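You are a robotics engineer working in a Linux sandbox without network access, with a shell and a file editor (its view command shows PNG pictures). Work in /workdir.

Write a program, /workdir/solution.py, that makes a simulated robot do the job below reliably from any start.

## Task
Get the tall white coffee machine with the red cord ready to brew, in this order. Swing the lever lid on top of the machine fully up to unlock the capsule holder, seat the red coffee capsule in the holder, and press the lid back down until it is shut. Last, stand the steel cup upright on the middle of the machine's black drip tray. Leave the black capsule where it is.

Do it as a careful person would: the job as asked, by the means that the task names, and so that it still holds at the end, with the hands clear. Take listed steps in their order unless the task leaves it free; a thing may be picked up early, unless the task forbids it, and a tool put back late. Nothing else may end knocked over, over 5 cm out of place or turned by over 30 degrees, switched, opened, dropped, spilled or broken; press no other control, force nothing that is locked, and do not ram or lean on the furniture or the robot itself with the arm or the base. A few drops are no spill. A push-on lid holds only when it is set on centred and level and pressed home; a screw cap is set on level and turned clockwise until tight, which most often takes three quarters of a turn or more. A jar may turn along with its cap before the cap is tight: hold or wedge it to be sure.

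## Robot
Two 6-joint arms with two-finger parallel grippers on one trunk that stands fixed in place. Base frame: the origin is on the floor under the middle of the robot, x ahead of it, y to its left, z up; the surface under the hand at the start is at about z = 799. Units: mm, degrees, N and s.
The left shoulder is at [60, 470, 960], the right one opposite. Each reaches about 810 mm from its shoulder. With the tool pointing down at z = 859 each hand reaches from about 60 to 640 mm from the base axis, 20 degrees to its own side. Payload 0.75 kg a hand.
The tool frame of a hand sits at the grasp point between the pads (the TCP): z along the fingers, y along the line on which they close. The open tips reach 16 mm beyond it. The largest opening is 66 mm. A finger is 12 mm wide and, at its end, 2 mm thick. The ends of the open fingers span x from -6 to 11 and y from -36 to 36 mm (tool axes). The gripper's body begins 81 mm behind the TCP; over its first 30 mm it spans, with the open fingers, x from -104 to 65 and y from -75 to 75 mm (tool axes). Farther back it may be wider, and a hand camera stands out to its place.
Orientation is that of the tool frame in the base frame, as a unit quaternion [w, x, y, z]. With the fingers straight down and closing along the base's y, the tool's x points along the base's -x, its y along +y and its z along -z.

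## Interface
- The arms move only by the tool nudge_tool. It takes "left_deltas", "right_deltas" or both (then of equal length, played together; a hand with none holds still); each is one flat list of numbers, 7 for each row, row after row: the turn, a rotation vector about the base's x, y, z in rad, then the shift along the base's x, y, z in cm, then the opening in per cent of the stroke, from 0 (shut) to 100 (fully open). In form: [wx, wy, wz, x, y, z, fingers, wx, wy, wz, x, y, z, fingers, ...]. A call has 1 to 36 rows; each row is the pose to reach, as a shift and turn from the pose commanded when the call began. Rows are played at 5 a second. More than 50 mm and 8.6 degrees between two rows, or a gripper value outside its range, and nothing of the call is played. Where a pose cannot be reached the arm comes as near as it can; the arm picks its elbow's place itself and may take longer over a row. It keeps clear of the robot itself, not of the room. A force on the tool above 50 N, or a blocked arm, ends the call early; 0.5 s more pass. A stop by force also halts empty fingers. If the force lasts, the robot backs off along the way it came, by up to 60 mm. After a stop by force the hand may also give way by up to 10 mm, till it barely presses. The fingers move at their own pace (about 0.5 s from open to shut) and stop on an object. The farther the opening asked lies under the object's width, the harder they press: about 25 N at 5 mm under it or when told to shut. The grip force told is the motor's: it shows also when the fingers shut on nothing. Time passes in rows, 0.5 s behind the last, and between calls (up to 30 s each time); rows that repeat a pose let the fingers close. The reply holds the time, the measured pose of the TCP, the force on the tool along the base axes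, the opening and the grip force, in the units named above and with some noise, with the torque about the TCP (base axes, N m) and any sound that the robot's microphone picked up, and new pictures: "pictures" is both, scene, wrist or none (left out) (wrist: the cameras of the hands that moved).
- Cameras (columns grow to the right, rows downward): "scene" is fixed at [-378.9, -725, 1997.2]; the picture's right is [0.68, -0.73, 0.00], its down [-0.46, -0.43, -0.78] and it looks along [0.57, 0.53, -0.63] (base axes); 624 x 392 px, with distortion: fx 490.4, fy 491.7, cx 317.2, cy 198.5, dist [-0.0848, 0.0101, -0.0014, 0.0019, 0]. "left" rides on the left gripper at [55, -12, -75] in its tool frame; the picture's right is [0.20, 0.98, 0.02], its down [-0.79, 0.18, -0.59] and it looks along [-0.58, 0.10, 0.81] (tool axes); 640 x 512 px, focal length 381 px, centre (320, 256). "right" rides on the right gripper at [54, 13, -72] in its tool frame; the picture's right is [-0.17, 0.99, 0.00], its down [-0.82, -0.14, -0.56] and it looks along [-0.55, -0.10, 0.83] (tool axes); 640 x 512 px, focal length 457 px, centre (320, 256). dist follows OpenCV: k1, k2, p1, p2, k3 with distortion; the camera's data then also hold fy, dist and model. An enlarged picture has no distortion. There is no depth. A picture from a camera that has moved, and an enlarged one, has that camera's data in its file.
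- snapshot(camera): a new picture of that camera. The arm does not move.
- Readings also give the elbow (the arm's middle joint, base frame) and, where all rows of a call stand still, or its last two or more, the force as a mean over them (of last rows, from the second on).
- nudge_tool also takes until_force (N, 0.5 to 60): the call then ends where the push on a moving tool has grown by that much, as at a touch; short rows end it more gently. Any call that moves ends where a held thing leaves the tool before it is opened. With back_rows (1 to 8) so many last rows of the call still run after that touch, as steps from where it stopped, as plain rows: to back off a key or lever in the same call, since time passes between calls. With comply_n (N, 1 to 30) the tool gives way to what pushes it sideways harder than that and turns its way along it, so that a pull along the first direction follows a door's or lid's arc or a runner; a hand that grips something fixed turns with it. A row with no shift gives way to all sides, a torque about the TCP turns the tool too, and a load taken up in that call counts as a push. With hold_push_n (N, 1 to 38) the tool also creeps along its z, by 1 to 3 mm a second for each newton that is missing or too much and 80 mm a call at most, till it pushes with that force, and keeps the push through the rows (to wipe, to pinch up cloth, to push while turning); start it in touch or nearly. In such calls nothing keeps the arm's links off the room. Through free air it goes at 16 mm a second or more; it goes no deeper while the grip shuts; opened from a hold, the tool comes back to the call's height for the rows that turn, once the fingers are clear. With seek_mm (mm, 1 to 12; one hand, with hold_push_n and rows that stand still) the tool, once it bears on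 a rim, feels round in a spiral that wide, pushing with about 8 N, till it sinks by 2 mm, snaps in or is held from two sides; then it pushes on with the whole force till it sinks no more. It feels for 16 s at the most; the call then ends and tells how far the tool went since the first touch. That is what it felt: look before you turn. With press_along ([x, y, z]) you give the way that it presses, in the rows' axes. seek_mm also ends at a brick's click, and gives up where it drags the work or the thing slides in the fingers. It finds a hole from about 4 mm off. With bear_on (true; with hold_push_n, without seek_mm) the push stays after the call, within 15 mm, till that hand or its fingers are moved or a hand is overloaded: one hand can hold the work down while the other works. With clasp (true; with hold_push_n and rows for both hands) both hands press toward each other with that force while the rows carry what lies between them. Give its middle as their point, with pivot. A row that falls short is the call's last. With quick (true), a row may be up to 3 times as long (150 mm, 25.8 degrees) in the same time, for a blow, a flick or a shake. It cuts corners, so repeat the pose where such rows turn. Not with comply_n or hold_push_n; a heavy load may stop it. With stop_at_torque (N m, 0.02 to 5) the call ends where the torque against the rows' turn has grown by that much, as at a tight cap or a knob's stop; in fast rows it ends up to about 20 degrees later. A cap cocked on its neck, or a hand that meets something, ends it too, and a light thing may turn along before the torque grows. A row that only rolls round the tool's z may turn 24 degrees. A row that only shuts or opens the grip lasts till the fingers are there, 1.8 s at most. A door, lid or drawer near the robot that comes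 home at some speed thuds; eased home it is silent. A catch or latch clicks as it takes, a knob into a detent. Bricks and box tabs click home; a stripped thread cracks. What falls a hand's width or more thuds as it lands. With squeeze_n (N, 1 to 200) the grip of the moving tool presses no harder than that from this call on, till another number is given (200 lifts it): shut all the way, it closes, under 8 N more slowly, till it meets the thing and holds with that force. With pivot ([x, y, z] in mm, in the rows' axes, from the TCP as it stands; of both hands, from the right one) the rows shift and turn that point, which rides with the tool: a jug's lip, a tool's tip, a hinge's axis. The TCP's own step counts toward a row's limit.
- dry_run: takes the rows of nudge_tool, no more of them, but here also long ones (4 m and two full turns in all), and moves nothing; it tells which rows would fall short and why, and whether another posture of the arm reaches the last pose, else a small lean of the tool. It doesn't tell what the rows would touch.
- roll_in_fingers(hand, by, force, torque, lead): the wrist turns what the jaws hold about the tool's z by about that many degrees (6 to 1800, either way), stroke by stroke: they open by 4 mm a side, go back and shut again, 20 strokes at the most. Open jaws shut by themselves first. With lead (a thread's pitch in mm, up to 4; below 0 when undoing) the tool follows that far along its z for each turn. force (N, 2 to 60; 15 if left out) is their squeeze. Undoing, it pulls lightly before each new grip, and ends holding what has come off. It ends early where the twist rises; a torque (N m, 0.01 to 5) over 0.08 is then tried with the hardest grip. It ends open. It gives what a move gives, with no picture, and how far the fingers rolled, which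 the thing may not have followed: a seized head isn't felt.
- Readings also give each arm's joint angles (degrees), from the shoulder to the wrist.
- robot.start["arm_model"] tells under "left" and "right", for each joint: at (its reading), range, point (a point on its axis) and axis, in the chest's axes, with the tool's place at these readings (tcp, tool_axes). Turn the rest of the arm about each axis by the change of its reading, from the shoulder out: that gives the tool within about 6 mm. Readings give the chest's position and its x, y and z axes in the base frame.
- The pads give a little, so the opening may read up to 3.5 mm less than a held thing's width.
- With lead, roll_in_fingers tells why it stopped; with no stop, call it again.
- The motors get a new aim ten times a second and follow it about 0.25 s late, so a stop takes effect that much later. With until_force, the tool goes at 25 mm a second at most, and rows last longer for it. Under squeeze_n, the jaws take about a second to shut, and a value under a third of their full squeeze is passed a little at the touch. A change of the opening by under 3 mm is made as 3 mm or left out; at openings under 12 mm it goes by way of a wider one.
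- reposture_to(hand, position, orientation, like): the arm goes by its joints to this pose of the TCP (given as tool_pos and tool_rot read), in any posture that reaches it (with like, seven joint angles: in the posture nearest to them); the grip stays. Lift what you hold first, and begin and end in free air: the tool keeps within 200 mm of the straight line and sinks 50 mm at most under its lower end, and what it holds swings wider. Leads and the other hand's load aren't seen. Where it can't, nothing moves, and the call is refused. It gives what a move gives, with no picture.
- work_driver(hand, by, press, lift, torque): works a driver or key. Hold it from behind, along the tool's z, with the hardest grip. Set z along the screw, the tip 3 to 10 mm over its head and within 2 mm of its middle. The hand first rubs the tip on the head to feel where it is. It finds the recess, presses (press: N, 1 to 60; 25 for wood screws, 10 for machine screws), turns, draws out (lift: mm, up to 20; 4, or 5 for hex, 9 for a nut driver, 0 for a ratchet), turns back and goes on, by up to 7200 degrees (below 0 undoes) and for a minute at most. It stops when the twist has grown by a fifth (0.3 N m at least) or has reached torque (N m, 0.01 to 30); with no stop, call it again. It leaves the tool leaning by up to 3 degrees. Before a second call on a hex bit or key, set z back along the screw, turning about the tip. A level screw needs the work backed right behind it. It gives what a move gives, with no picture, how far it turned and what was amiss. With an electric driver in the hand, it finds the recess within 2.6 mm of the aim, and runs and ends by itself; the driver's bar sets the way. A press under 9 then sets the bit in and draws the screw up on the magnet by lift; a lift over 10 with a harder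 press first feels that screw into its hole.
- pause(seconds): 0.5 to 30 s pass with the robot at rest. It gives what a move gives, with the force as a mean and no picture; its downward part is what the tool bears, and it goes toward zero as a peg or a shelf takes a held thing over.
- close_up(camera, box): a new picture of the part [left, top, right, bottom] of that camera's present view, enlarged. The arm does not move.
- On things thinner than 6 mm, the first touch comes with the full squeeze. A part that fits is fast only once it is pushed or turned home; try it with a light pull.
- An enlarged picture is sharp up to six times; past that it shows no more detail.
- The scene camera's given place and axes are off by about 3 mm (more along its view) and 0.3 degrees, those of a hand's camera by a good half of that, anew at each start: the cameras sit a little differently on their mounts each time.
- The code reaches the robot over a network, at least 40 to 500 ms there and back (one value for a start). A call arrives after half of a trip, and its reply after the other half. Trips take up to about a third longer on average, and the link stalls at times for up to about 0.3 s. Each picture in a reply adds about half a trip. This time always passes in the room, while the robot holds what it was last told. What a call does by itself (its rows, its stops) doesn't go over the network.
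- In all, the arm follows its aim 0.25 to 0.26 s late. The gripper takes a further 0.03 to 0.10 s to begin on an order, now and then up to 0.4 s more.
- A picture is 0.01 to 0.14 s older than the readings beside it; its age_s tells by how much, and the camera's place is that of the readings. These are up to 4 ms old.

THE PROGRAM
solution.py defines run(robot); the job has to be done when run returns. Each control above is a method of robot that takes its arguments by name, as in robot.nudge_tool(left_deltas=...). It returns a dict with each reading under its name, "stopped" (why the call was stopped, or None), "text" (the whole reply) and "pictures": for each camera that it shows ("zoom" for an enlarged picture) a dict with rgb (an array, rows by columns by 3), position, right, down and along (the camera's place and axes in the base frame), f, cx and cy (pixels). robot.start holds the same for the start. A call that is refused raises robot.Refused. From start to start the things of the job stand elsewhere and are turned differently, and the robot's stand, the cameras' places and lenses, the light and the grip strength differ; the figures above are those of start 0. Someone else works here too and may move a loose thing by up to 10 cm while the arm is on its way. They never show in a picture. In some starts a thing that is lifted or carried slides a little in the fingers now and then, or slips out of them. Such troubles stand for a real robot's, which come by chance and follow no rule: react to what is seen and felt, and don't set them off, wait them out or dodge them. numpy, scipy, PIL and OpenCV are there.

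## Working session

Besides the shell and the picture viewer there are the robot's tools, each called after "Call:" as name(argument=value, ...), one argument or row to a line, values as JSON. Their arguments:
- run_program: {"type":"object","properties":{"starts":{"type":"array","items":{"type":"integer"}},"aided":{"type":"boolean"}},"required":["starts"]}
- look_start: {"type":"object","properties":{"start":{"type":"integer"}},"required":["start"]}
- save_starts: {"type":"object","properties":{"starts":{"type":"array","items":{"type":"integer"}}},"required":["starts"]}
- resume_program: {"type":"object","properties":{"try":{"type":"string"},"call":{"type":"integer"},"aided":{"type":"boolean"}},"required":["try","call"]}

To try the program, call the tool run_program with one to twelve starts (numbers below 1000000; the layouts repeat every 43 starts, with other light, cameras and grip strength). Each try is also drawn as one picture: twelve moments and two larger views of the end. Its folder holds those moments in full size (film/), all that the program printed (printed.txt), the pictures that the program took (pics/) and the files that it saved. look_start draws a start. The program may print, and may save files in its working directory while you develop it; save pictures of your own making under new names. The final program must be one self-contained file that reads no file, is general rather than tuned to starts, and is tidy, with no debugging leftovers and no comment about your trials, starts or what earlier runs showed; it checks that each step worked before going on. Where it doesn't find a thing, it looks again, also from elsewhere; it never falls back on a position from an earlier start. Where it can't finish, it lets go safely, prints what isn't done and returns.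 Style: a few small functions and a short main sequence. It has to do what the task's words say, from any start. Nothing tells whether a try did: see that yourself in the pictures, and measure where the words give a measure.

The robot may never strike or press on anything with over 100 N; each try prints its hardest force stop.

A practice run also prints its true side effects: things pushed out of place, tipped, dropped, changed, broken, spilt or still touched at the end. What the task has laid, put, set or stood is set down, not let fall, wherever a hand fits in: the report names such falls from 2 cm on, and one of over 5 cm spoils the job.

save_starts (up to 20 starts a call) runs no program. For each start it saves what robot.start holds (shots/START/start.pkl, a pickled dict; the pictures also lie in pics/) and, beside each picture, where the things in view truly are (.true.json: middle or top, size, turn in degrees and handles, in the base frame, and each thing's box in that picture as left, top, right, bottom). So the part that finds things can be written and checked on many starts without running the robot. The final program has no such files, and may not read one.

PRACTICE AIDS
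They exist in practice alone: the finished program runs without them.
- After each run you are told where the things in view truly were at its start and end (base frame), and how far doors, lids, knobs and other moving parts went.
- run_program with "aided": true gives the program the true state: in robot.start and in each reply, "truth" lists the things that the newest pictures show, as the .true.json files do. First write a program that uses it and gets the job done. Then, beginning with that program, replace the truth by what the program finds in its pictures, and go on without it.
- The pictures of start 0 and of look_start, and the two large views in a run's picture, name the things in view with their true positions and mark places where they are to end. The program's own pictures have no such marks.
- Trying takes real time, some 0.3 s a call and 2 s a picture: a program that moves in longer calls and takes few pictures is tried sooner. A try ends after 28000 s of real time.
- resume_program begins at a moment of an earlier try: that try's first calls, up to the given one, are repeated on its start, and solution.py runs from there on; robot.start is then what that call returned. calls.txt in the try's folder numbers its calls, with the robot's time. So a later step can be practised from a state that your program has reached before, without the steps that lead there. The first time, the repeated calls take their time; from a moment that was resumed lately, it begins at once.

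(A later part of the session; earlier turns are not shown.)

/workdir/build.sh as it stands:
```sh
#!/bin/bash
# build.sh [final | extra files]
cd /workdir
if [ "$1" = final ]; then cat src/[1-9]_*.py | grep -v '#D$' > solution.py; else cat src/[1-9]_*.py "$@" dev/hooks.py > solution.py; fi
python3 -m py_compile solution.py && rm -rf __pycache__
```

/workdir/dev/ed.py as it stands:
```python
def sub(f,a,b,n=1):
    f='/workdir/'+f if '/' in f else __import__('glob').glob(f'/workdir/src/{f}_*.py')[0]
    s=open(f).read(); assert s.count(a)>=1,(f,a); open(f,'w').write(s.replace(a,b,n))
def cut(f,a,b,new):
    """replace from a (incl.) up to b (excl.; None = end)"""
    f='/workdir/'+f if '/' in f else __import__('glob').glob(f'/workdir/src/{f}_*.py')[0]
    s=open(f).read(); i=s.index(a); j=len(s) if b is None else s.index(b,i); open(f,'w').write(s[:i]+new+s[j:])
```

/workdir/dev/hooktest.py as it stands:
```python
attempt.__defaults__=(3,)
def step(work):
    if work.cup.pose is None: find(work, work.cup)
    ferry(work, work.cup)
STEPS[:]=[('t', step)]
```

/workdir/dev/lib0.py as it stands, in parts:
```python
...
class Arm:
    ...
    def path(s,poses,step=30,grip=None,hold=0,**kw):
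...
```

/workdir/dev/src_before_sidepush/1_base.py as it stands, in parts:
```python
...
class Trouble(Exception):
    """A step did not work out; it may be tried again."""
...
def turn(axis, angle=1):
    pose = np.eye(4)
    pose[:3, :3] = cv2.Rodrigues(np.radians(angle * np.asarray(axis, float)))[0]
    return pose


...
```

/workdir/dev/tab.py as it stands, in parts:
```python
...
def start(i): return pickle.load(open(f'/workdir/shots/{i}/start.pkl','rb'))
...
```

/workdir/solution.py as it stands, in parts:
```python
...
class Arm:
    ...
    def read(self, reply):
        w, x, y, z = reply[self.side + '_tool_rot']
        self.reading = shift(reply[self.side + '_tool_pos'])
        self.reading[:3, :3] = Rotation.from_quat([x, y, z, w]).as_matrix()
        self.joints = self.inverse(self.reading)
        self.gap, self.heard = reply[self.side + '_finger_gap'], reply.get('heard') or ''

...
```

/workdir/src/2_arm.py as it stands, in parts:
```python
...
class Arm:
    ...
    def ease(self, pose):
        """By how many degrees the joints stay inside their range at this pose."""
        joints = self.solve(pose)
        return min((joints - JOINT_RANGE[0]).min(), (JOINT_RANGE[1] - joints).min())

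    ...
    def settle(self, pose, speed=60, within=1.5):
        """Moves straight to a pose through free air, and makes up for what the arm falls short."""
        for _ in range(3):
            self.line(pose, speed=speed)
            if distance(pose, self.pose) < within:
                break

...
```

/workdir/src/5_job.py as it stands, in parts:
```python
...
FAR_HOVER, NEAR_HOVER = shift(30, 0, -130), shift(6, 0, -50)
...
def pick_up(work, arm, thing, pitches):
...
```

Call:
run_program(
  starts=[213,299,342,39],
  aided=true,
)

```text
start 213: the program ran to its end; ended at 41 s after 27 calls; force stops 0; side effects: none; picture: runs/050_start213/film.png
truly, at the start (base frame, mm): capsule lid middle [471.0, -782.0, 1138.0], turned to -0.0 degrees (shut 0.0, open 100.0); coffee capsule middle [730.0, -304.0, 808.0], turned -58.0 degrees; steel cup middle [828.0, -182.0, 837.0], turned 159.0 degrees; coffee machine drip tray top [444.0, -767.0, 861.0], turned -120.0 degrees; long coffee key middle [400.0, -762.0, 1037.0], slid to -0.0 (shut 0.0, open 2.0); espresso key middle [418.0, -731.0, 1037.0], slid to -0.0 (shut 0.0, open 2.0); capsule coffee machine middle [510.0, -805.0, 956.0], turned -120.0 degrees
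truly, at the end (base frame, mm): capsule lid middle [471.0, -782.0, 1138.0], turned to -0.0 degrees (shut 0.0, open 100.0); coffee capsule middle [730.0, -304.0, 808.0], turned -58.0 degrees; steel cup middle [872.0, -104.0, 837.0], turned 160.0 degrees; coffee machine drip tray top [444.0, -767.0, 861.0], turned -120.0 degrees; long coffee key middle [400.0, -762.0, 1037.0], slid to -0.0 (shut 0.0, open 2.0); capsule coffee machine middle [510.0, -805.0, 956.0], turned -120.0 degrees
truly, parts that move: capsule lid turns from 0 (shut) to 100 (open) degrees: -0 at the start, -0 to -0 on the way, -0 at the end; long coffee key slides from 0 (shut) to 2 (open) mm: -0 at the start, -0 to -0 on the way, -0 at the end; espresso key slides from 0 (shut) to 2 (open) mm: -0 at the start, -0 to -0 on the way, -0 at the end; humidifier mist dial turns from 0 (shut) to 120 (open) degrees: 0 at the start, 0 to 0 on the way, 0 at the end; long counter near door turns from 0 (shut) to 100 (open) degrees: 0 at the start, 0 to 0 on the way, 0 at the end
Trying to t: the steel cup does not stand where it was expected
Trying to t: the right hand cannot get to [ 742. -137.  931.]
Trying to t: the right hand cannot get to [ 742. -137.  931.]
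Not done: t

start 299: the program ran to its end; ended at 74 s after 46 calls; force stops 0; side effects: none; picture: runs/050_start299/film.png
truly, at the start (base frame, mm): capsule lid middle [471.0, -782.0, 1138.0], turned to -0.0 degrees (shut 0.0, open 100.0); coffee capsule middle [730.0, -304.0, 808.0], turned -58.0 degrees; steel cup middle [828.0, -182.0, 837.0], turned 159.0 degrees; coffee machine drip tray top [444.0, -767.0, 861.0], turned -120.0 degrees; long coffee key middle [400.0, -762.0, 1037.0], slid to -0.0 (shut 0.0, open 2.0); espresso key middle [418.0, -731.0, 1037.0], slid to -0.0 (shut 0.0, open 2.0); capsule coffee machine middle [510.0, -805.0, 956.0], turned -120.0 degrees
truly, at the end (base frame, mm): capsule lid middle [471.0, -782.0, 1138.0], turned to -0.0 degrees (shut 0.0, open 100.0); coffee capsule middle [730.0, -304.0, 808.0], turned -58.0 degrees; steel cup middle [593.0, -576.0, 837.0], turned 115.0 degrees; coffee machine drip tray top [444.0, -767.0, 861.0], turned -120.0 degrees
truly, parts that move: capsule lid turns from 0 (shut) to 100 (open) degrees: -0 at the start, -0 to -0 on the way, -0 at the end; long coffee key slides from 0 (shut) to 2 (open) mm: -0 at the start, -0 to -0 on the way, -0 at the end; espresso key slides from 0 (shut) to 2 (open) mm: -0 at the start, -0 to -0 on the way, -0 at the end; humidifier mist dial turns from 0 (shut) to 120 (open) degrees: 0 at the start, 0 to 0 on the way, 0 at the end; long counter near door turns from 0 (shut) to 100 (open) degrees: 0 at the start, 0 to 0 on the way, 0 at the end
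The machine is ready to brew.

start 342: the program ran to its end; ended at 73 s after 47 calls; force stops 0; side effects: none; picture: runs/050_start342/film.png
truly, at the start (base frame, mm): capsule lid middle [471.0, -782.0, 1138.0], turned to -0.0 degrees (shut 0.0, open 100.0); coffee capsule middle [730.0, -304.0, 808.0], turned -58.0 degrees; capsule holder top [467.0, -780.0, 1099.0], turned -120.0 degrees; steel cup middle [828.0, -182.0, 837.0], turned 159.0 degrees; coffee machine drip tray top [444.0, -767.0, 861.0], turned -120.0 degrees; long coffee key middle [400.0, -762.0, 1037.0], slid to -0.0 (shut 0.0, open 2.0); espresso key middle [418.0, -731.0, 1037.0], slid to -0.0 (shut 0.0, open 2.0); capsule coffee machine middle [510.0, -805.0, 956.0], turned -120.0 degrees
truly, at the end (base frame, mm): capsule lid middle [471.0, -782.0, 1138.0], turned to -0.0 degrees (shut 0.0, open 100.0); coffee capsule middle [730.0, -304.0, 808.0], turned -58.0 degrees; capsule holder top [467.0, -780.0, 1099.0], turned -120.0 degrees; steel cup middle [608.0, -547.0, 837.0], turned 120.0 degrees; coffee machine drip tray top [444.0, -767.0, 861.0], turned -120.0 degrees
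truly, parts that move: capsule lid turns from 0 (shut) to 100 (open) degrees: -0 at the start, -0 to -0 on the way, -0 at the end; long coffee key slides from 0 (shut) to 2 (open) mm: -0 at the start, -0 to -0 on the way, -0 at the end; espresso key slides from 0 (shut) to 2 (open) mm: -0 at the start, -0 to -0 on the way, -0 at the end; humidifier mist dial turns from 0 (shut) to 120 (open) degrees: 0 at the start, 0 to 0 on the way, 0 at the end; long counter near door turns from 0 (shut) to 100 (open) degrees: 0 at the start, 0 to 0 on the way, 0 at the end
The machine is ready to brew.

start 39: the program ran to its end; ended at 125 s after 72 calls; force stops 0; side effects: none; picture: runs/050_start39/film.png
truly, at the start (base frame, mm): capsule lid middle [439.0, -768.0, 1147.0], turned to -0.0 degrees (shut 0.0, open 100.0); coffee capsule middle [599.0, -292.0, 816.0], turned -4.0 degrees; steel cup middle [724.0, -196.0, 840.0], turned -177.0 degrees; coffee machine drip tray top [412.0, -753.0, 870.0], turned -120.0 degrees; long coffee key middle [368.0, -748.0, 1046.0], slid to -0.0 (shut 0.0, open 2.0); espresso key middle [386.0, -717.0, 1046.0], slid to -0.0 (shut 0.0, open 2.0); capsule coffee machine middle [478.0, -791.0, 965.0], turned -120.0 degrees
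truly, at the end (base frame, mm): capsule lid middle [439.0, -768.0, 1147.0], turned to -0.0 degrees (shut 0.0, open 100.0); coffee capsule middle [599.0, -292.0, 816.0], turned -4.0 degrees; steel cup middle [605.0, -570.0, 840.0], turned -169.0 degrees; coffee machine drip tray top [412.0, -753.0, 870.0], turned -120.0 degrees; capsule coffee machine middle [478.0, -791.0, 965.0], turned -120.0 degrees
truly, parts that move: capsule lid turns from 0 (shut) to 100 (open) degrees: -0 at the start, -0 to -0 on the way, -0 at the end; long coffee key slides from 0 (shut) to 2 (open) mm: -0 at the start, -0 to -0 on the way, -0 at the end; espresso key slides from 0 (shut) to 2 (open) mm: -0 at the start, -0 to -0 on the way, -0 at the end; humidifier mist dial turns from 0 (shut) to 120 (open) degrees: 0 at the start, 0 to 0 on the way, 0 at the end; long counter near door turns from 0 (shut) to 100 (open) degrees: 0 at the start, 0 to 0 on the way, 0 at the end
Trying to t: the steel cup does not stand where it was expected
Trying to t: the right arm was stopped: stopped in row 2 (right hand): the held thing left the tool; the commanded pose is now the measured one
The machine is ready to brew.
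```

```bash
cd /workdir && for s in 299 342; do ./lg $s | grep -e PUT -e 'release c' -e HOOK -e tipped; done; ./lg 39 HOOK -m | cut -c1-170 | head -70
```

```text
24 HOOK 0.73 26.0 817.5 [19.5 70.3 32.9 4.3 13.8 87.9]
29 tipped c=[812 -189 839] t=6 a=29
43 PUT 5.2 [0.8 2.2 0.7 3.1 4.2]
43 release c=[595 -575 839] t=5 a=43
23 HOOK 3.4 28.0 811.7 [19.1 67.6 36.3 7.9 15.1 83.8]
28 tipped c=[810 -191 840] t=7 a=28
44 PUT -1.9 [-2 -1.7 -1.1 -2.7 -1.3 0.8 2.5]
44 release c=[610 -546 839] t=5 a=44
== /workdir/runs/050_start39
```

```bash
cd /workdir && ./lg 39 PICK -m | cut -c1-170 | grep -v travel | head -90
```

```text
== /workdir/runs/050_start39
17 PICK right steel cup 10.0 15.0 45.0
18   mv r 23 [496.4 -270.7 1015.2] e [-1.4 0.3 0.7] q [18 0 111 30 27 -37] F [-13 -6 -2] 50.0
19   mv r 8 [624.2 -227.6 948.9] e [-0.8 0.3 0.7] q [18 28 83 30 27 -37] F [-21 -4 -2] 50.0
21 inspect steel cup [725.8 -190.5 881.4] (array([716.9, -188.9, 873.3]), np.float64(1.1)) c=[724 -196 840] t=0 a=21
21   correct r [0 0 8.1 0.3 -1 0 ] -> [0.9 0.8 0.4 -1.2 0.5 -2.5 1.3 2.4 7.7]
22   mv r 8 [673.1 -180.5 900.6] e [-1.1 0.6 -0.6] q [21 44 63 23 29 -28] F [-25 -10 -1] 50.0
24 inspect steel cup [717 -188.6 874 ] False c=[674 -209 840] t=0 a=24
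24 TROUBLE the steel cup does not stand where it was expected
25   mv r 22 [190.2 -469.7 995.3] e [0.9 -0.2 0.9] q [0 -62 147 0 75 0] F [10 1 6] 50.0
27 spot steel cup [675.8 -204.3 881.4] stretch% 101.3
27 found [675.8 -204.3 881.4] c=[674 -209 840] t=0 a=27
27 PICK right steel cup 11.3 -0.0 55.0
28   mv r 18 [578.1 -208.5 968 ] e [-0 0.2 0.7] q [27 23 82 -3 38 10] F [-16 -9 -2] 50.0
30 inspect steel cup [675.8 -204.3 881.4] (array([670.1, -201.5, 873.2]), np.float64(0.8)) c=[674 -209 840] t=0 a=30
30   correct r [0 0 8.2 0.4 -0.6 0 ] -> [1 0.8 0.4 -1.2 0.4 -2.4 1.2 2.2 7.7]
31   mv r 8 [630.8 -179.4 908 ] e [-1.7 -0.3 -0.1] q [27 39 67 -3 38 10] F [-23 -12 -2] 50.0
33 inspect steel cup [669.9 -200.7 874 ] (array([669.2, -200.7, 874 ]), np.float64(0.7)) c=[674 -209 840] t=0 a=33
33   correct r [0 0 7.4 0.3 -0.6 0 ] -> [1.1 0.7 0.4 -1.2 0.3 -2.3 1 2.1 7.8]
34   mv r 2 [645.4 -170.7 895.5] e [-1.3 1.3 -0.4] q [27 44 61 -3 40 9] F [-24 -11 -1] 50.0
35   mv r 7 [662.4 -164.8 871.3] e [-0.1 0.4 0 ] q [26 50 54 -2 40 8] F [-27 -13 0] 50.0
36   fingers 0 4.0
37   mv r 6 [664 -166.8 889.4] e [-0.1 -0.3 -0 ] q [26 49 52 -2 43 8] F [0 1 -10] 4.0
39 hold 4.0 [5.2 -32.9 -7.6] False c=[683 -207 858] t=1 a=39
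39 handover 15.8 [597.7 -566.7 874.7] 19.8
40   !! nudge_tool {'stopped': 'stopped in row 2 (right hand): the held thing left the tool; the commanded pose is now the measured one', 'stopped in row 2 (right hand)':
40 TROUBLE the right arm was stopped: stopped in row 2 (right hand): the held thing left the tool; the commanded pose is now the measured one
41   mv r 22 [191.8 -468 1013.9] e [1.9 1.6 19.1] q [-1 -63 144 1 77 -1] F [9 -3 7] 0.0
42   mv r 1 [189 -471.5 996.2] e [-0.7 -1.8 1.2] q [1 -63 147 -1 75 2] F [-8 0 6] 0.0
44 spot steel cup [682.4 -166.9 881.4] stretch% 99.7
44 found [682.4 -166.9 881.4] c=[681 -172 840] t=0 a=44
44 PICK right steel cup 11.3 15.0 55.0
45   mv r 19 [592.7 -199.8 966.3] e [2 0.9 -0.9] q [22 28 74 16 44 -23] F [-19 -8 -2] 50.2
47 inspect steel cup [682.4 -166.9 881.4] (array([674.1, -163.3, 876 ]), np.float64(0.9)) c=[681 -172 840] t=0 a=47
47   correct r [0 0 5.4 0.3 -0.9 0 ] -> [1.1 0.7 0.4 -1.2 0.1 -2.3 1 2.1 7.9]
48   mv r 8 [631.2 -154.2 910.7] e [-1.1 -0.4 -0.3] q [25 42 61 14 42 -19] F [-23 -12 0] 50.2
50 inspect steel cup [674.6 -163 876.9] (array([674.4, -162.4, 876 ]), np.float64(0.7)) c=[681 -172 840] t=0 a=50
50   correct r [0 -0 5.4 0.4 -0.6 0 ] -> [1.1 0.7 0.4 -1.2 0 -2.3 1 2 8 ]
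51   mv r 2 [643.6 -142.8 896.9] e [-1.1 -0.5 -1 ] q [26 47 54 13 44 -18] F [-26 -12 -1] 50.2
52   mv r 7 [655.6 -132.8 870.7] e [-2 -1.8 -2.6] q [26 53 48 12 44 -17] F [-28 -15 -1] 50.2
53   mv r 1 [656 -132.6 870.5] e [-1.6 -1.6 -2.8] q [26 53 47 12 44 -17] F [-28 -14 0] 50.2
54   mv r 1 [656 -132.6 870.5] e [-1.6 -1.6 -2.8] q [26 53 47 12 44 -17] F [-29 -14 0] 50.2
55   fingers 0 5.0
56   mv r 6 [655.1 -131.8 890.3] e [-0.8 -0.8 3.3] q [26 52 47 12 46 -16] F [-1 -1 -11] 5.0
58 hold 5.0 [0.6 -35.7 -10 ] False c=[682 -167 862] t=1 a=58
58 handover 15.8 [597.7 -566.7 876.7] 19.8
59   mv r 19 [591.1 -531.9 961.8] e [-1.4 0 -2 ] q [-15 18 91 29 42 -47] F [21 -5 0] 5.0
60   mv r 6 [589.7 -530 899.8] e [-1.6 1 0.8] q [-15 23 97 37 33 -57] F [4 0 6] 5.0
62 hold 5.0 [0.6 -35.7 -10 ] False c=[602 -568 870] t=2 a=62
63   mv r 6 [588.2 -529.5 874.5] e [-3.1 1.5 -4.6] q [-15 26 98 40 31 -60] F [-4 2 4] 5.0
64   mv r 1 [589.1 -531.3 874.1] e [-2.2 -0.2 -2.4] q [-15 26 98 39 31 -60] F [-8 1 2] 5.0
65   mv r 1 [590.7 -531.7 874.2] e [-0.8 -0.7 0.2] q [-15 26 98 40 30 -60] F [2 -2 5] 5.0
66   mv r 1 [589.9 -531.4 870.6] e [-1.5 -0.4 -0.9] q [-15 26 98 40 30 -61] F [4 -2 6] 5.0
67   mv r 1 [590.1 -531.1 870.1] e [-1.3 -0.1 1.1] q [-15 26 98 41 30 -62] F [-6 1 6] 5.0
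68   mv r 1 [590.1 -530.8 869.9] e [-1.4 0.2 3.4] q [-15 26 98 41 30 -62] F [-2 0 9] 5.0
69   mv r 1 [590.7 -530.3 870 ] e [0.6 0.5 0.1] q [-15 26 98 42 29 -63] F [11 -4 0] 5.0
69 PUT 1.0 [-4.5 -2.4 0.2 -0.9 1.1 3.4]
69 release c=[604 -569 841] t=2 a=69
70   fingers 50 49.4
71   mv r 12 [559.2 -540.7 929.6] e [-0.7 0.1 0.4] q [-17 16 103 37 35 -59] F [18 -4 -5] 49.4
71 released c=[605 -570 840] t=0 a=71
71 DONE t
72   mv r 17 [189.2 -469.6 995.1] e [-1 0.1 -0.5] q [1 -62 147 0 75 1] F [9 -2 6] 49.4
72 END t 124.9
```

```bash
cd /workdir && cat >> dev/hooktest.py <<'E'
UPRIGHT_REACH = 685
_run0=run
def run(robot):
    for c in ('left','right','scene'):
        if c not in robot.start['pictures']: robot.start['pictures'][c]=robot.snapshot(camera=c)['pictures'][c]
    _run0(robot)
E
./build.sh dev/hooktest.py
```

```text
(no output)
```

Call:
run_program(
  starts=[13,21,31],
  aided=true,
)

```text
start 13: the program ran to its end; ended at 80 s after 49 calls; force stops 0; side effects: none; picture: runs/051_start13/film.png
truly, at the start (base frame, mm): capsule lid middle [391.0, -838.0, 1143.0], turned to -0.0 degrees (shut 0.0, open 100.0); coffee capsule middle [549.0, -332.0, 813.0], turned 52.0 degrees; capsule holder top [386.0, -836.0, 1104.0], turned -120.0 degrees; steel cup middle [750.0, -279.0, 839.0], turned -139.0 degrees; coffee machine drip tray top [363.0, -823.0, 866.0], turned -120.0 degrees; long coffee key middle [319.0, -818.0, 1042.0], slid to -0.0 (shut 0.0, open 2.0); espresso key middle [337.0, -787.0, 1042.0], slid to -0.0 (shut 0.0, open 2.0); capsule coffee machine middle [430.0, -862.0, 961.0], turned -120.0 degrees
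truly, at the end (base frame, mm): capsule lid middle [391.0, -838.0, 1143.0], turned to -0.0 degrees (shut 0.0, open 100.0); coffee capsule middle [549.0, -332.0, 813.0], turned 52.0 degrees; capsule holder top [386.0, -836.0, 1104.0], turned -120.0 degrees; steel cup middle [559.0, -614.0, 839.0], turned -162.0 degrees; coffee machine drip tray top [363.0, -823.0, 866.0], turned -120.0 degrees
truly, parts that move: capsule lid turns from 0 (shut) to 100 (open) degrees: -0 at the start, -0 to -0 on the way, -0 at the end; long coffee key slides from 0 (shut) to 2 (open) mm: -0 at the start, -0 to -0 on the way, -0 at the end; espresso key slides from 0 (shut) to 2 (open) mm: -0 at the start, -0 to -0 on the way, -0 at the end; humidifier mist dial turns from 0 (shut) to 120 (open) degrees: 0 at the start, 0 to 0 on the way, 0 at the end; long counter near door turns from 0 (shut) to 100 (open) degrees: 0 at the start, 0 to 0 on the way, 0 at the end
The machine is ready to brew.

start 21: the program ran to its end; ended at 90 s after 58 calls; force stops 0; side effects: none; picture: runs/051_start21/film.png
truly, at the start (base frame, mm): capsule lid middle [442.0, -764.0, 1144.0], turned to -0.0 degrees (shut 0.0, open 100.0); coffee capsule middle [699.0, -302.0, 813.0], turned -106.0 degrees; steel cup middle [725.0, -214.0, 840.0], turned -51.0 degrees; coffee machine drip tray top [415.0, -748.0, 867.0], turned -121.0 degrees; long coffee key middle [370.0, -743.0, 1043.0], slid to -0.0 (shut 0.0, open 2.0); espresso key middle [389.0, -712.0, 1043.0], slid to -0.0 (shut 0.0, open 2.0); capsule coffee machine middle [481.0, -787.0, 962.0], turned -121.0 degrees
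truly, at the end (base frame, mm): capsule lid middle [442.0, -764.0, 1144.0], turned to -0.0 degrees (shut 0.0, open 100.0); coffee capsule middle [699.0, -302.0, 813.0], turned -106.0 degrees; steel cup middle [590.0, -561.0, 840.0], turned -86.0 degrees; coffee machine drip tray top [415.0, -748.0, 867.0], turned -121.0 degrees; capsule coffee machine middle [481.0, -787.0, 962.0], turned -121.0 degrees
truly, parts that move: capsule lid turns from 0 (shut) to 100 (open) degrees: -0 at the start, -0 to -0 on the way, -0 at the end; long coffee key slides from 0 (shut) to 2 (open) mm: -0 at the start, -0 to -0 on the way, -0 at the end; espresso key slides from 0 (shut) to 2 (open) mm: -0 at the start, -0 to -0 on the way, -0 at the end; humidifier mist dial turns from 0 (shut) to 120 (open) degrees: 0 at the start, 0 to 0 on the way, 0 at the end; long counter near door turns from 0 (shut) to 100 (open) degrees: 0 at the start, 0 to 0 on the way, 0 at the end
Trying to t: the steel cup does not stand where it was expected
The machine is ready to brew.

start 31: the program ran to its end; ended at 74 s after 49 calls; force stops 0; side effects: none; picture: runs/051_start31/film.png
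truly, at the start (base frame, mm): capsule lid middle [398.0, -825.0, 1151.0], turned to -0.0 degrees (shut 0.0, open 100.0); coffee capsule middle [583.0, -386.0, 820.0], turned -47.0 degrees; capsule holder top [394.0, -823.0, 1112.0], turned -125.0 degrees; steel cup middle [730.0, -280.0, 844.0], turned -46.0 degrees; coffee machine drip tray top [372.0, -807.0, 874.0], turned -125.0 degrees; long coffee key middle [329.0, -799.0, 1050.0], slid to -0.0 (shut 0.0, open 2.0); espresso key middle [349.0, -770.0, 1050.0], slid to -0.0 (shut 0.0, open 2.0); capsule coffee machine middle [435.0, -851.0, 969.0], turned -125.0 degrees
truly, at the end (base frame, mm): capsule lid middle [398.0, -825.0, 1151.0], turned to -0.0 degrees (shut 0.0, open 100.0); coffee capsule middle [583.0, -386.0, 820.0], turned -47.0 degrees; capsule holder top [394.0, -823.0, 1112.0], turned -125.0 degrees; steel cup middle [584.0, -613.0, 844.0], turned -80.0 degrees; coffee machine drip tray top [372.0, -807.0, 874.0], turned -125.0 degrees; capsule coffee machine middle [435.0, -851.0, 969.0], turned -125.0 degrees
truly, parts that move: capsule lid turns from 0 (shut) to 100 (open) degrees: -0 at the start, -0 to -0 on the way, -0 at the end; long coffee key slides from 0 (shut) to 2 (open) mm: -0 at the start, -0 to -0 on the way, -0 at the end; espresso key slides from 0 (shut) to 2 (open) mm: -0 at the start, -0 to -0 on the way, -0 at the end; humidifier mist dial turns from 0 (shut) to 120 (open) degrees: 0 at the start, 0 to 0 on the way, 0 at the end; long counter near door turns from 0 (shut) to 100 (open) degrees: 0 at the start, 0 to 0 on the way, 0 at the end
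The machine is ready to brew.
```

Call:
resume_program(
  try="044_start39",
  call=59,
  aided=true,
)

```text
start 39: the program ran to its end; ended at 197 s after 47 calls; force stops 0; side effects: none; picture: runs/052_start39/film.png
truly, at the start (base frame, mm): capsule lid middle [439.0, -768.0, 1147.0], turned to -0.0 degrees (shut 0.0, open 100.0); coffee capsule middle [599.0, -292.0, 816.0], turned -4.0 degrees; steel cup middle [724.0, -196.0, 840.0], turned -177.0 degrees; coffee machine drip tray top [412.0, -753.0, 870.0], turned -120.0 degrees; long coffee key middle [368.0, -748.0, 1046.0], slid to -0.0 (shut 0.0, open 2.0); espresso key middle [386.0, -717.0, 1046.0], slid to -0.0 (shut 0.0, open 2.0); capsule coffee machine middle [478.0, -791.0, 965.0], turned -120.0 degrees
truly, at the end (base frame, mm): capsule lid middle [439.0, -768.0, 1147.0], turned to -0.0 degrees (shut 0.0, open 100.0); coffee capsule middle [599.0, -292.0, 816.0], turned -4.0 degrees; steel cup middle [595.0, -575.0, 840.0], turned 129.0 degrees; coffee machine drip tray top [412.0, -753.0, 870.0], turned -120.0 degrees; capsule coffee machine middle [478.0, -791.0, 965.0], turned -120.0 degrees
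truly, parts that move: capsule lid turns from 0 (shut) to 100 (open) degrees: -0 at the start, -0 to -0 on the way, -0 at the end; long coffee key slides from 0 (shut) to 2 (open) mm: -0 at the start, -0 to -0 on the way, -0 at the end; espresso key slides from 0 (shut) to 2 (open) mm: -0 at the start, -0 to -0 on the way, -0 at the end; humidifier mist dial turns from 0 (shut) to 120 (open) degrees: 0 at the start, 0 to 0 on the way, 0 at the end; long counter near door turns from 0 (shut) to 100 (open) degrees: 0 at the start, 0 to 0 on the way, 0 at the end
The machine is ready to brew.
```

```bash
cd /workdir && ls runs | tail -4; for d in $(ls -d runs/05[12]*); do echo $d; grep -e PUT -e 'release c' -e HOOK -e tipped -e 'fingers 0' $d/log.txt; done
```

```text
051_start13
051_start21
051_start31
052_start39
runs/051_start13
23 HOOK 3.7 44.0 709.3 [15.8 44.2 74.3 -0.7 14.7 91.5]
28 tipped c=[735 -285 844] t=14 a=28
29   fingers 0 5.3
30   fingers 0 4.3
44 PUT 0.78 [0.4 -0.2 0.4 -0.4 1 2.3 4.1]
44 release c=[561 -620 842] t=6 a=44
runs/051_start21
34 HOOK 12.4 44.0 784.8 [24.2 54 54.6 -0.8 23.4 89.2]
39 tipped c=[748 -165 846] t=15 a=39
40   fingers 0 5.0
41   fingers 0 4.7
55 PUT -0.09 [-2.1 -1.1 -2.5 -0.8 0.9 1.9 4.3]
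55 release c=[593 -561 842] t=3 a=55
runs/051_start31
23 HOOK 3.0 44.0 691.5 [14.3 41.2 79.4 5.6 14 91.2]
28 tipped c=[718 -285 850] t=18 a=28
29   fingers 0 4.9
30   fingers 0 4.3
46 PUT -2.9 [1.6 1.6 1.2 0.5 1.5 1.2 1.5 3.7 5.2]
46 release c=[585 -613 846] t=2 a=46
runs/052_start39
26 HOOK 5.2 42.0 786.6 [21.5 59.8 45.2 1.8 25.5 91.7]
31 tipped c=[780 -178 847] t=17 a=31
32   fingers 0 5.2
33   fingers 0 4.6
44 PUT 4.8 [-2.1 -0.1 1.1 3.1]
44 release c=[596 -575 841] t=1 a=44
```

```bash
cd /workdir && ls runs | wc -l; grep -l -e 'left the tool' -e 'not in the fingers' runs/*/printed.txt runs/*/log.txt 2>/dev/null | cut -d/ -f2 | sort -u; echo; cat runs/0[345]*/printed.txt | grep -e '^Trying' -e '^Not done' | sed 's/\[.*//' | sort | uniq -c | sort -rn | head -30
```

```text
184
011_start10
011_start3
021_start1
023_start19
023_start41
025_start20
026_start38
027_start153
033_start310
034_start358
044_start13
045_start41
046_start41
046_start84
050_start39

     13 Trying to stand the cup on the tray: the steel cup does not stand where it was expected
      9 Not done: t
      6 Trying to stand the cup on the tray: the cup does not stand on the middle of the tray
      5 Trying to t: the steel cup does not stand where it was expected
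      5 Trying to t: the right hand cannot get to 
      4 Trying to t: the cup stands out of reach
      3 Trying to seat the red capsule: the red capsule was not found
      3 Trying to seat the red capsule: the red capsule does not stand where it was expected
      2 Trying to t: the right arm was stopped: stopped in row 2 (right hand): the held thing left the tool; the commanded pose is now the measured one
      2 Trying to seat the red capsule: the steel cup does not stand where it was expected
      2 Not done: stand the cup on the tray
      2 Not done: seat the red capsule, press the lid shut, stand the cup on the tray
      1 Trying to t: the steel cup is not in the fingers
      1 Trying to t: the right arm was stopped: stopped in row 7 (right hand): the held thing left the tool; the commanded pose is now the measured one
      1 Trying to t: the right arm was stopped: stopped in row 4 (right hand): the held thing left the tool; the commanded pose is now the measured one
      1 Trying to stand the cup on the tray: the steel cup was not found
      1 Trying to stand the cup on the tray: the right hand cannot get to 
      1 Trying to stand the cup on the tray: the right arm was stopped: stopped in row 7 (right hand): the held thing left the tool; the commanded pose is now the measured one
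      1 Trying to stand the cup on the tray: the left arm was stopped: stopped in row 10 (left hand): the held thing left the tool; the commanded pose is now the measured one
      1 Not done: t, t, t, t, t, t
      1 Not done: t, t, t
      1 Not done: stand the cup on the tray, upset, stand the cup on the tray, upset, stand the cup on the tray
```

```bash
cd /workdir && for d in 011_start10 011_start3 021_start1 023_start19 025_start20 026_start38 027_start153 033_start310 034_start358 044_start13; do echo "== $d"; grep -h -B3 -A8 -e 'TROUBLE.*left the tool' -e 'TROUBLE.*not in the fingers' runs/$d/log.txt 2>/dev/null | grep -v -e travel -e '!!' | cut -c1-150 | head -9; tail -1 runs/$d/printed.txt | cut -c1-150; done
```

```text
== 011_start10
21   mv r 5 [314.8 -804.2 1160.2] e [0.3 1.4 -0.6] q [-58 -12 92 14 62 -28] F [-1 -1 6] 66.1
22   fingers 0 35.7
23 TROUBLE the right arm was stopped: stopped in row 6 (right hand): the held thing left the tool; the commanded pose is now the measured one
23 END t 27.7
== 011_start3
19   mv r 6 [552 -387.7 1150.2] e [-0.5 -1 0.7] q [10 4 75 -2 63 8] F [2 1 7] 65.9
20   fingers 0 35.9
21 TROUBLE the right arm was stopped: stopped in row 6 (right hand): the held thing left the tool; the commanded pose is now the measured one
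21 END t 27.7
== 021_start1
46   sight 0.99
46   correct r [-2 -1.7 -5.1 0.5 0.1 1 ] -> [-0.6 -0 1 1.4 -0.4 -0.3 3.8 -5.8 9.9]
47 TROUBLE the right arm was stopped: stopped in row 6 (right hand): the held thing left the tool; the commanded pose is now the measured one
48   mv r 7 [501.1 -372 1230.5] e [-1.7 -0.8 8.5] q [16 2 61 -7 84 9] F [-15 -4 -16] 0.0
51   fingers 25.0 25.0
52   mv r 8 [469 -377.6 1285.5] e [-5.2 -1.9 12.5] q [17 1 51 -7 93 9] F [-9 -4 -16] 25.0
53   fingers 66.0 66.0
Not done: seat the red capsule, press the lid shut, stand the cup on the tray
== 023_start19
132 handover 15.7 [370.6 -4.8 890 ] -63.0
133 TROUBLE the left arm was stopped: stopped in row 15 (left hand): the held thing left the tool; the commanded pose is now the measured one
136   mv l 18 [195.8 473 1001.7] e [1.6 -1.2 11.8] q [-2 -63 145 1 76 -2] F [8 -2 6] 0.0
137   mv l 1 [193.1 473.6 990.8] e [-1 -0.8 1.1] q [0 -62 147 0 75 0] F [-6 -3 7] 0.0
The machine is ready to brew.
== 025_start20
117 hold 5.5 [4.9 -26.9 -11.6] (array([0.9, -26.2, -6.7]), array([-0.5, -0.9, 0.5])) c=[546 -331 848] t=2 a=117
118 TROUBLE the right arm was stopped: stopped in row 10 (right hand): the held thing left the tool; the commanded pose is now the measured one
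121   mv r 15 [200.1 -469.1 1008.9] e [1.9 1.2 5.3] q [2 -62 146 -1 75 3] F [9 -2 5] 0.0
Not done: stand the cup on the tray
== 026_start38
149 VIA 8.8 [52 8.5 123.3 -73 22.8 98.3]
150 TROUBLE the right arm was stopped: stopped in row 12 (right hand): the held thing left the tool; the commanded pose is now the measured one
151   mv l 1 [187.8 474.7 1017.8] e [0.7 1.8 1 ] q [1 -61 141 0 80 1] F [-7 -3 -10] 50.0
152   mv l 1 [188 475.5 989.8] e [1.2 2.7 3 ] q [2 -62 146 -1 75 2] F [7 3 8] 50.0
153   mv l 1 [187.5 476 1019.1] e [0.4 3.1 2.3] q [2 -61 141 -1 80 2] F [-8 1 -11] 50.0
154   mv l 1 [187.1 475.9 991.6] e [0.3 3.1 4.8] q [2 -62 146 -1 76 2] F [7 2 9] 50.0
155   mv l 1 [187 476 1018.9] e [-0.1 3.1 2 ] q [2 -61 141 0 80 2] F [-8 1 -11] 50.0
The machine is ready to brew.
== 027_start153
152 VIA 8.8 [55.4 13.7 115.7 -67.4 22.8 90.7]
153 TROUBLE the right arm was stopped: stopped in row 8 (right hand): the held thing left the tool; the commanded pose is now the measured one
154   mv r 18 [194.3 -477.3 1005.7] e [3.5 2.3 9.1] q [0 -62 146 0 75 0] F [9 3 5] 0.0
155   mv r 13 [400.1 -271.9 1055.3] e [-0.5 -0.4 0.4] q [34 -6 100 -4 67 23] F [-10 -9 -5] 65.5
The machine is ready to brew.
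== 033_start310
143 handover 15.6 [374.1 5.2 874.4] -75.8
144 TROUBLE the left arm was stopped: stopped in row 10 (left hand): the held thing left the tool; the commanded pose is now the measured one
145   mv l 16 [194.2 471.1 1008.8] e [1.9 -0.8 7.4] q [-2 -62 146 1 75 -2] F [10 -4 5] 0.0
146   mv r 12 [380.7 -270.6 1065 ] e [2.7 -0.6 1.4] q [34 -12 108 -8 64 32] F [-12 -9 -6] 66.0
The machine is ready to brew.
== 034_start358
119 VIA 11.5 [53.1 8.5 122.6 -69.9 25.5 93.9]
120 TROUBLE the right arm was stopped: stopped in row 7 (right hand): the held thing left the tool; the commanded pose is now the measured one
121   mv r 19 [203.1 -464.1 1004 ] e [0.4 2 9.1] q [0 -63 146 1 76 0] F [8 -1 7] 0.0
122   mv r 13 [390.3 -293.2 1053.9] e [0.9 0.5 0.4] q [30 -10 103 -3 72 20] F [-9 -8 -5] 66.1
The machine is ready to brew.
== 044_start13
24   mv r 11 [718.9 -278.8 882.5] e [-0.1 -0.1 0.6] q [16 47 69 -10 9 12] F [-19 -6 3] 65.9
25   fingers 0 57.5
26 TROUBLE the right arm was stopped: stopped in row 4 (right hand): the held thing left the tool; the commanded pose is now the measured one
27   fingers 66.0 65.9
28   mv r 8 [672.2 -290.1 929.4] e [3.3 3.4 18.2] q [17 33 86 -27 4 29] F [16 7 -6] 65.9
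29   mv r 20 [188 -472.5 1004.9] e [1.1 -4.6 -0.5] q [-3 -62 147 1 75 -3] F [7 -3 4] 65.9
Not done: t, t, t, t, t, t
```

```bash
cd /workdir && ./build.sh final && rm -rf dev/src_good2 && cp -r src dev/src_good2 && wc solution.py && awk 'length>120{print FILENAME": "FNR": "length}' solution.py; grep -n -i -w -e note -e keep -e tru -e DEV -e truth -e open -e pickle -e imwrite -e print solution.py; grep -n '#' solution.py; python3 - <<'E'
import ast,re
s=open('solution.py').read(); t=ast.parse(s)
names=[n.name for n in ast.walk(t) if isinstance(n,(ast.FunctionDef,ast.ClassDef))]
names+=[x.id for n in ast.walk(t) if isinstance(n,ast.Assign) for tt in n.targets for x in ast.walk(tt) if isinstance(x,ast.Name)]
names+=[x.attr for n in ast.walk(t) if isinstance(n,ast.Assign) for tt in n.targets for x in ast.walk(tt) if isinstance(x,ast.Attribute)]
print('once:',[n for n in set(names) if len(re.findall(r'\b'+n+r'\b',s))<2])
for f in ast.walk(t):
    if isinstance(f,ast.FunctionDef):
        used={x.id for x in ast.walk(f) if isinstance(x,ast.Name) and isinstance(x.ctx,ast.Load)}
        st={x.id for x in ast.walk(f) if isinstance(x,ast.Name) and isinstance(x.ctx,ast.Store)}|{a.arg for a in f.args.args}
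        u=st-used-{'_','self'}
        if u: print(f.name,u)
        if f.end_lineno-f.lineno>22: print('long',f.name,f.end_lineno-f.lineno)
print(len(re.findall(r'\n\n\n\n',s)), re.findall(r'[^\n]\n\n?(?:def|class) \w+',s), len(re.findall(r' +\n',s)))
E
sed -n '/^FAR_HOVER/,/^def best_grip/p;/^def close_in/,/^def let_go/p' solution.py
```

```text
 1422  8304 66293 solution.py
150:    """One arm. Its readings lie off the truth by an error in each joint and in its base's place.
631:    """The capsule that the hands have to keep clear of."""
686:# What the hands keep clear of, in the machine's frame: (middle, half sizes, corner radius).
874:    """A picture of this point of the machine, taken with the open right hand."""
959:    """Brings the open hand up to this pose, and corrects its readings by the tab just ahead."""
1039:HOOK_POINT = np.array([4, STROKE / 2, 2])  # where an open finger bears on the cup's rim, in the tool frame
1104:    raise Trouble(f'the {thing.name} does not keep its place')
1125:    """The rolled, open hand's pose in the cup's frame with its upper finger over the near rim, and its merit."""
1412:            print(f'Trying to {name}: {trouble}')
1422:    print('Not done: ' + ', '.join(name for name, _ in to_do) if to_do else 'The machine is ready to brew.')
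23:# ---------------------------------------------------------------- geometry
91:# ---------------------------------------------------------------- shapes
92:# The machine's frame: origin on the counter under its middle, x towards its back, z up.
93:# A part is (corners of a convex solid, +1 if darker than its surroundings, the way it faces).
114:# The capsule's frame: origin in the middle of its flange. The cup's: in the middle of its rim.
118:# The finger on the tool's +y side, shut.
124:# ---------------------------------------------------------------- the arms
267:        if self.adrift:  # after a stop, only the next moves tell which pose the robot counts its rows from
338:# ---------------------------------------------------------------- fitting shapes to pictures
511:# ---------------------------------------------------------------- recognising things
594:    pitches = (72, 45, 58)  # the hand's pitch, best first; the last fits into the machine
684:# ---------------------------------------------------------------- the workplace
686:# What the hands keep clear of, in the machine's frame: (middle, half sizes, corner radius).
692:# Points on the gripper's rail, its two cameras and the wrist, in the tool frame.
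698:# Ways round obstacles, shortest first: (the upper arm's angle at most, rise of the hand).
853:# ---------------------------------------------------------------- the machine and its lid
1036:# ---------------------------------------------------------------- fetching things
1039:HOOK_POINT = np.array([4, STROKE / 2, 2])  # where an open finger bears on the cup's rim, in the tool frame
1270:# ---------------------------------------------------------------- the capsule and the cup
1378:# ---------------------------------------------------------------- the job
once: ['run']
travel {'merit'}
0 ['y\n\ndef shift', 's\n\nclass View', 's\n\ndef machine_likeness', 'd\n\ndef machine_in', 'p\n\ndef capsule_in_holder'] 0
FAR_HOVER, NEAR_HOVER = shift(30, 0, -130), shift(6, 0, -50)
HOOK_POINT = np.array([4, STROKE / 2, 2])  # where an open finger bears on the cup's rim, in the tool frame
UPRIGHT_REACH = 732


def best_grip(work, thing, place, arm, pitches):
def close_in(work, arm, thing, choose_grip, steeper=0):
    """Brings the hand near a thing, measuring it from afar and from close by. Gives the grip chosen for it."""
    for _ in range(4):
        grip = choose_grip()
        work.reach(arm, thing.pose @ grip @ turn(X, steeper) @ FAR_HOVER)
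        if inspect(work, arm, thing) < 25:
            arm.settle(thing.pose @ grip @ turn(X, steeper / 2) @ NEAR_HOVER, speed=90, within=4)
            if inspect(work, arm, thing) < 12:
                return grip
    raise Trouble(f'the {thing.name} does not keep its place')


def pick_up(work, arm, thing, pitches):
    def choose_grip():
        merit, best = best_grip(work, thing, thing.pose[:3, 3], arm, pitches)
        if merit < -10:
            raise Trouble(f'no hand can get at the {thing.name}')
        return best

    arm.opening = thing.opening
    grip = close_in(work, arm, thing, choose_grip)
    arm.line(thing.pose @ grip @ shift(-30 * Z))
    arm.settle(thing.pose @ grip, speed=40, within=2)
    arm.fingers(0, thing.squeeze)
    arm.held, arm.held_at = thing, np.linalg.inv(arm.pose) @ thing.pose
    arm.line(shift(18 * Z) @ arm.pose, speed=40)
    look_at_load(arm)


def best_hook(work, arm):
    """The rolled, open hand's pose in the cup's frame with its upper finger over the near rim, and its merit."""
    def judged(veer, deeper):
        outward, rolled = turn(Z, arm.bearing(cup.pose[:3, 3]) + veer), turn(Z, 90) @ shift(deeper * Z - HOOK_POINT)
        hooks = [outward @ tool(-cup.radius * X, 0, pitch) @ rolled for pitch in range(24, 45, 2)]
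        hook = max(hooks, key=lambda pose: arm.ease(cup.pose @ pose))
        return hook, min(arm.ease(cup.pose @ hook) + 3, work.hand_room(arm, cup.pose @ hook, STROKE, cup) - 8)

    cup, options = work.cup, product((0, 15, -15, 30, -30), (8, 6, 4, 2, 0))
    return best_match((judged(*option) for option in options), 0)


def hook_cup(work, arm):
    """Picks up the cup at arm's length: one finger tips it towards the hand, which then pinches its wall."""
    cup, arm.opening = work.cup, STROKE
    close_in(work, arm, cup, lambda: best_hook(work, arm)[0], steeper=18)
    hook, merit = best_hook(work, arm)
    if merit < -6:
        raise Trouble(f'the {cup.name} stands out of reach')
    hooked, outward = cup.pose @ hook, turn(Z, heading_of(hook[:, 2]))[:3, 0]
    arm.line(shift(9 * Z) @ hooked @ shift(-25 * Z), shift(9 * Z) @ hooked, speed=40)
    tipped = shift(-7 * Z - 23 * outward) @ hooked @ about(HOOK_POINT, turn(X, 12))
    arm.line(shift(-3 * Z) @ hooked, speed=25, touching=True)
    arm.line(tipped, speed=25, touching=True)
    for squeeze in (8, 20):
        arm.fingers(0, squeeze)
    arm.held, arm.held_at = cup, shift(HOOK_POINT[0], cup.radius - 1, 3) @ turn(X, 180)
    arm.line(shift(18 * Z) @ arm.pose @ shift(-20 * Z), speed=40)
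    check_hold(arm)


def let_go(arm):
```

```bash
cd /workdir && python3 - <<'E'
import sys; sys.path.insert(0,'dev')
from ed import *
sub('5','''            arm.settle(thing.pose @ grip @ turn(X, steeper / 2) @ NEAR_HOVER, speed=90, within=4)
''','''            near = thing.pose @ grip @ turn(X, steeper / 2) @ NEAR_HOVER
            if arm.ease(near) < -13:
                raise Trouble(f'the {thing.name} stands out of reach')
            arm.settle(near, speed=90, within=4)
''')
sub('2','Its readings lie off the truth by an error','Its readings are off by an error')
sub('5','''def pick_up(work, arm, thing, pitches):
''','''def pick_up(work, arm, thing, pitches):
    """Grips a thing that stands on the counter, with the hand at one of these pitches, and lifts it a little."""
''')
E
grep -n -A2 'route, merit' src/4_things.py
```

```text
196:        route, merit = best_match(((route, -self.shortfall(arm, route)) for route in routes), 0)
197-        note(' travel', arm.side, [k for k, r in zip(sorted(product(range(len(DETOURS)), repeat=2), key=sum), routes) if r is route], -merit)  #D
198-        for stop in route[1:]:
```

```bash
cd /workdir && sed -i '196s/route, merit/route, _/;197s/-merit/-_/' src/4_things.py && ./build.sh final && rm -rf dev/src_good2 && cp -r src dev/src_good2 && awk 'length>120' solution.py; md5sum solution.py
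```

```text
747712639d054e360c7c3ff377306509  solution.py
```

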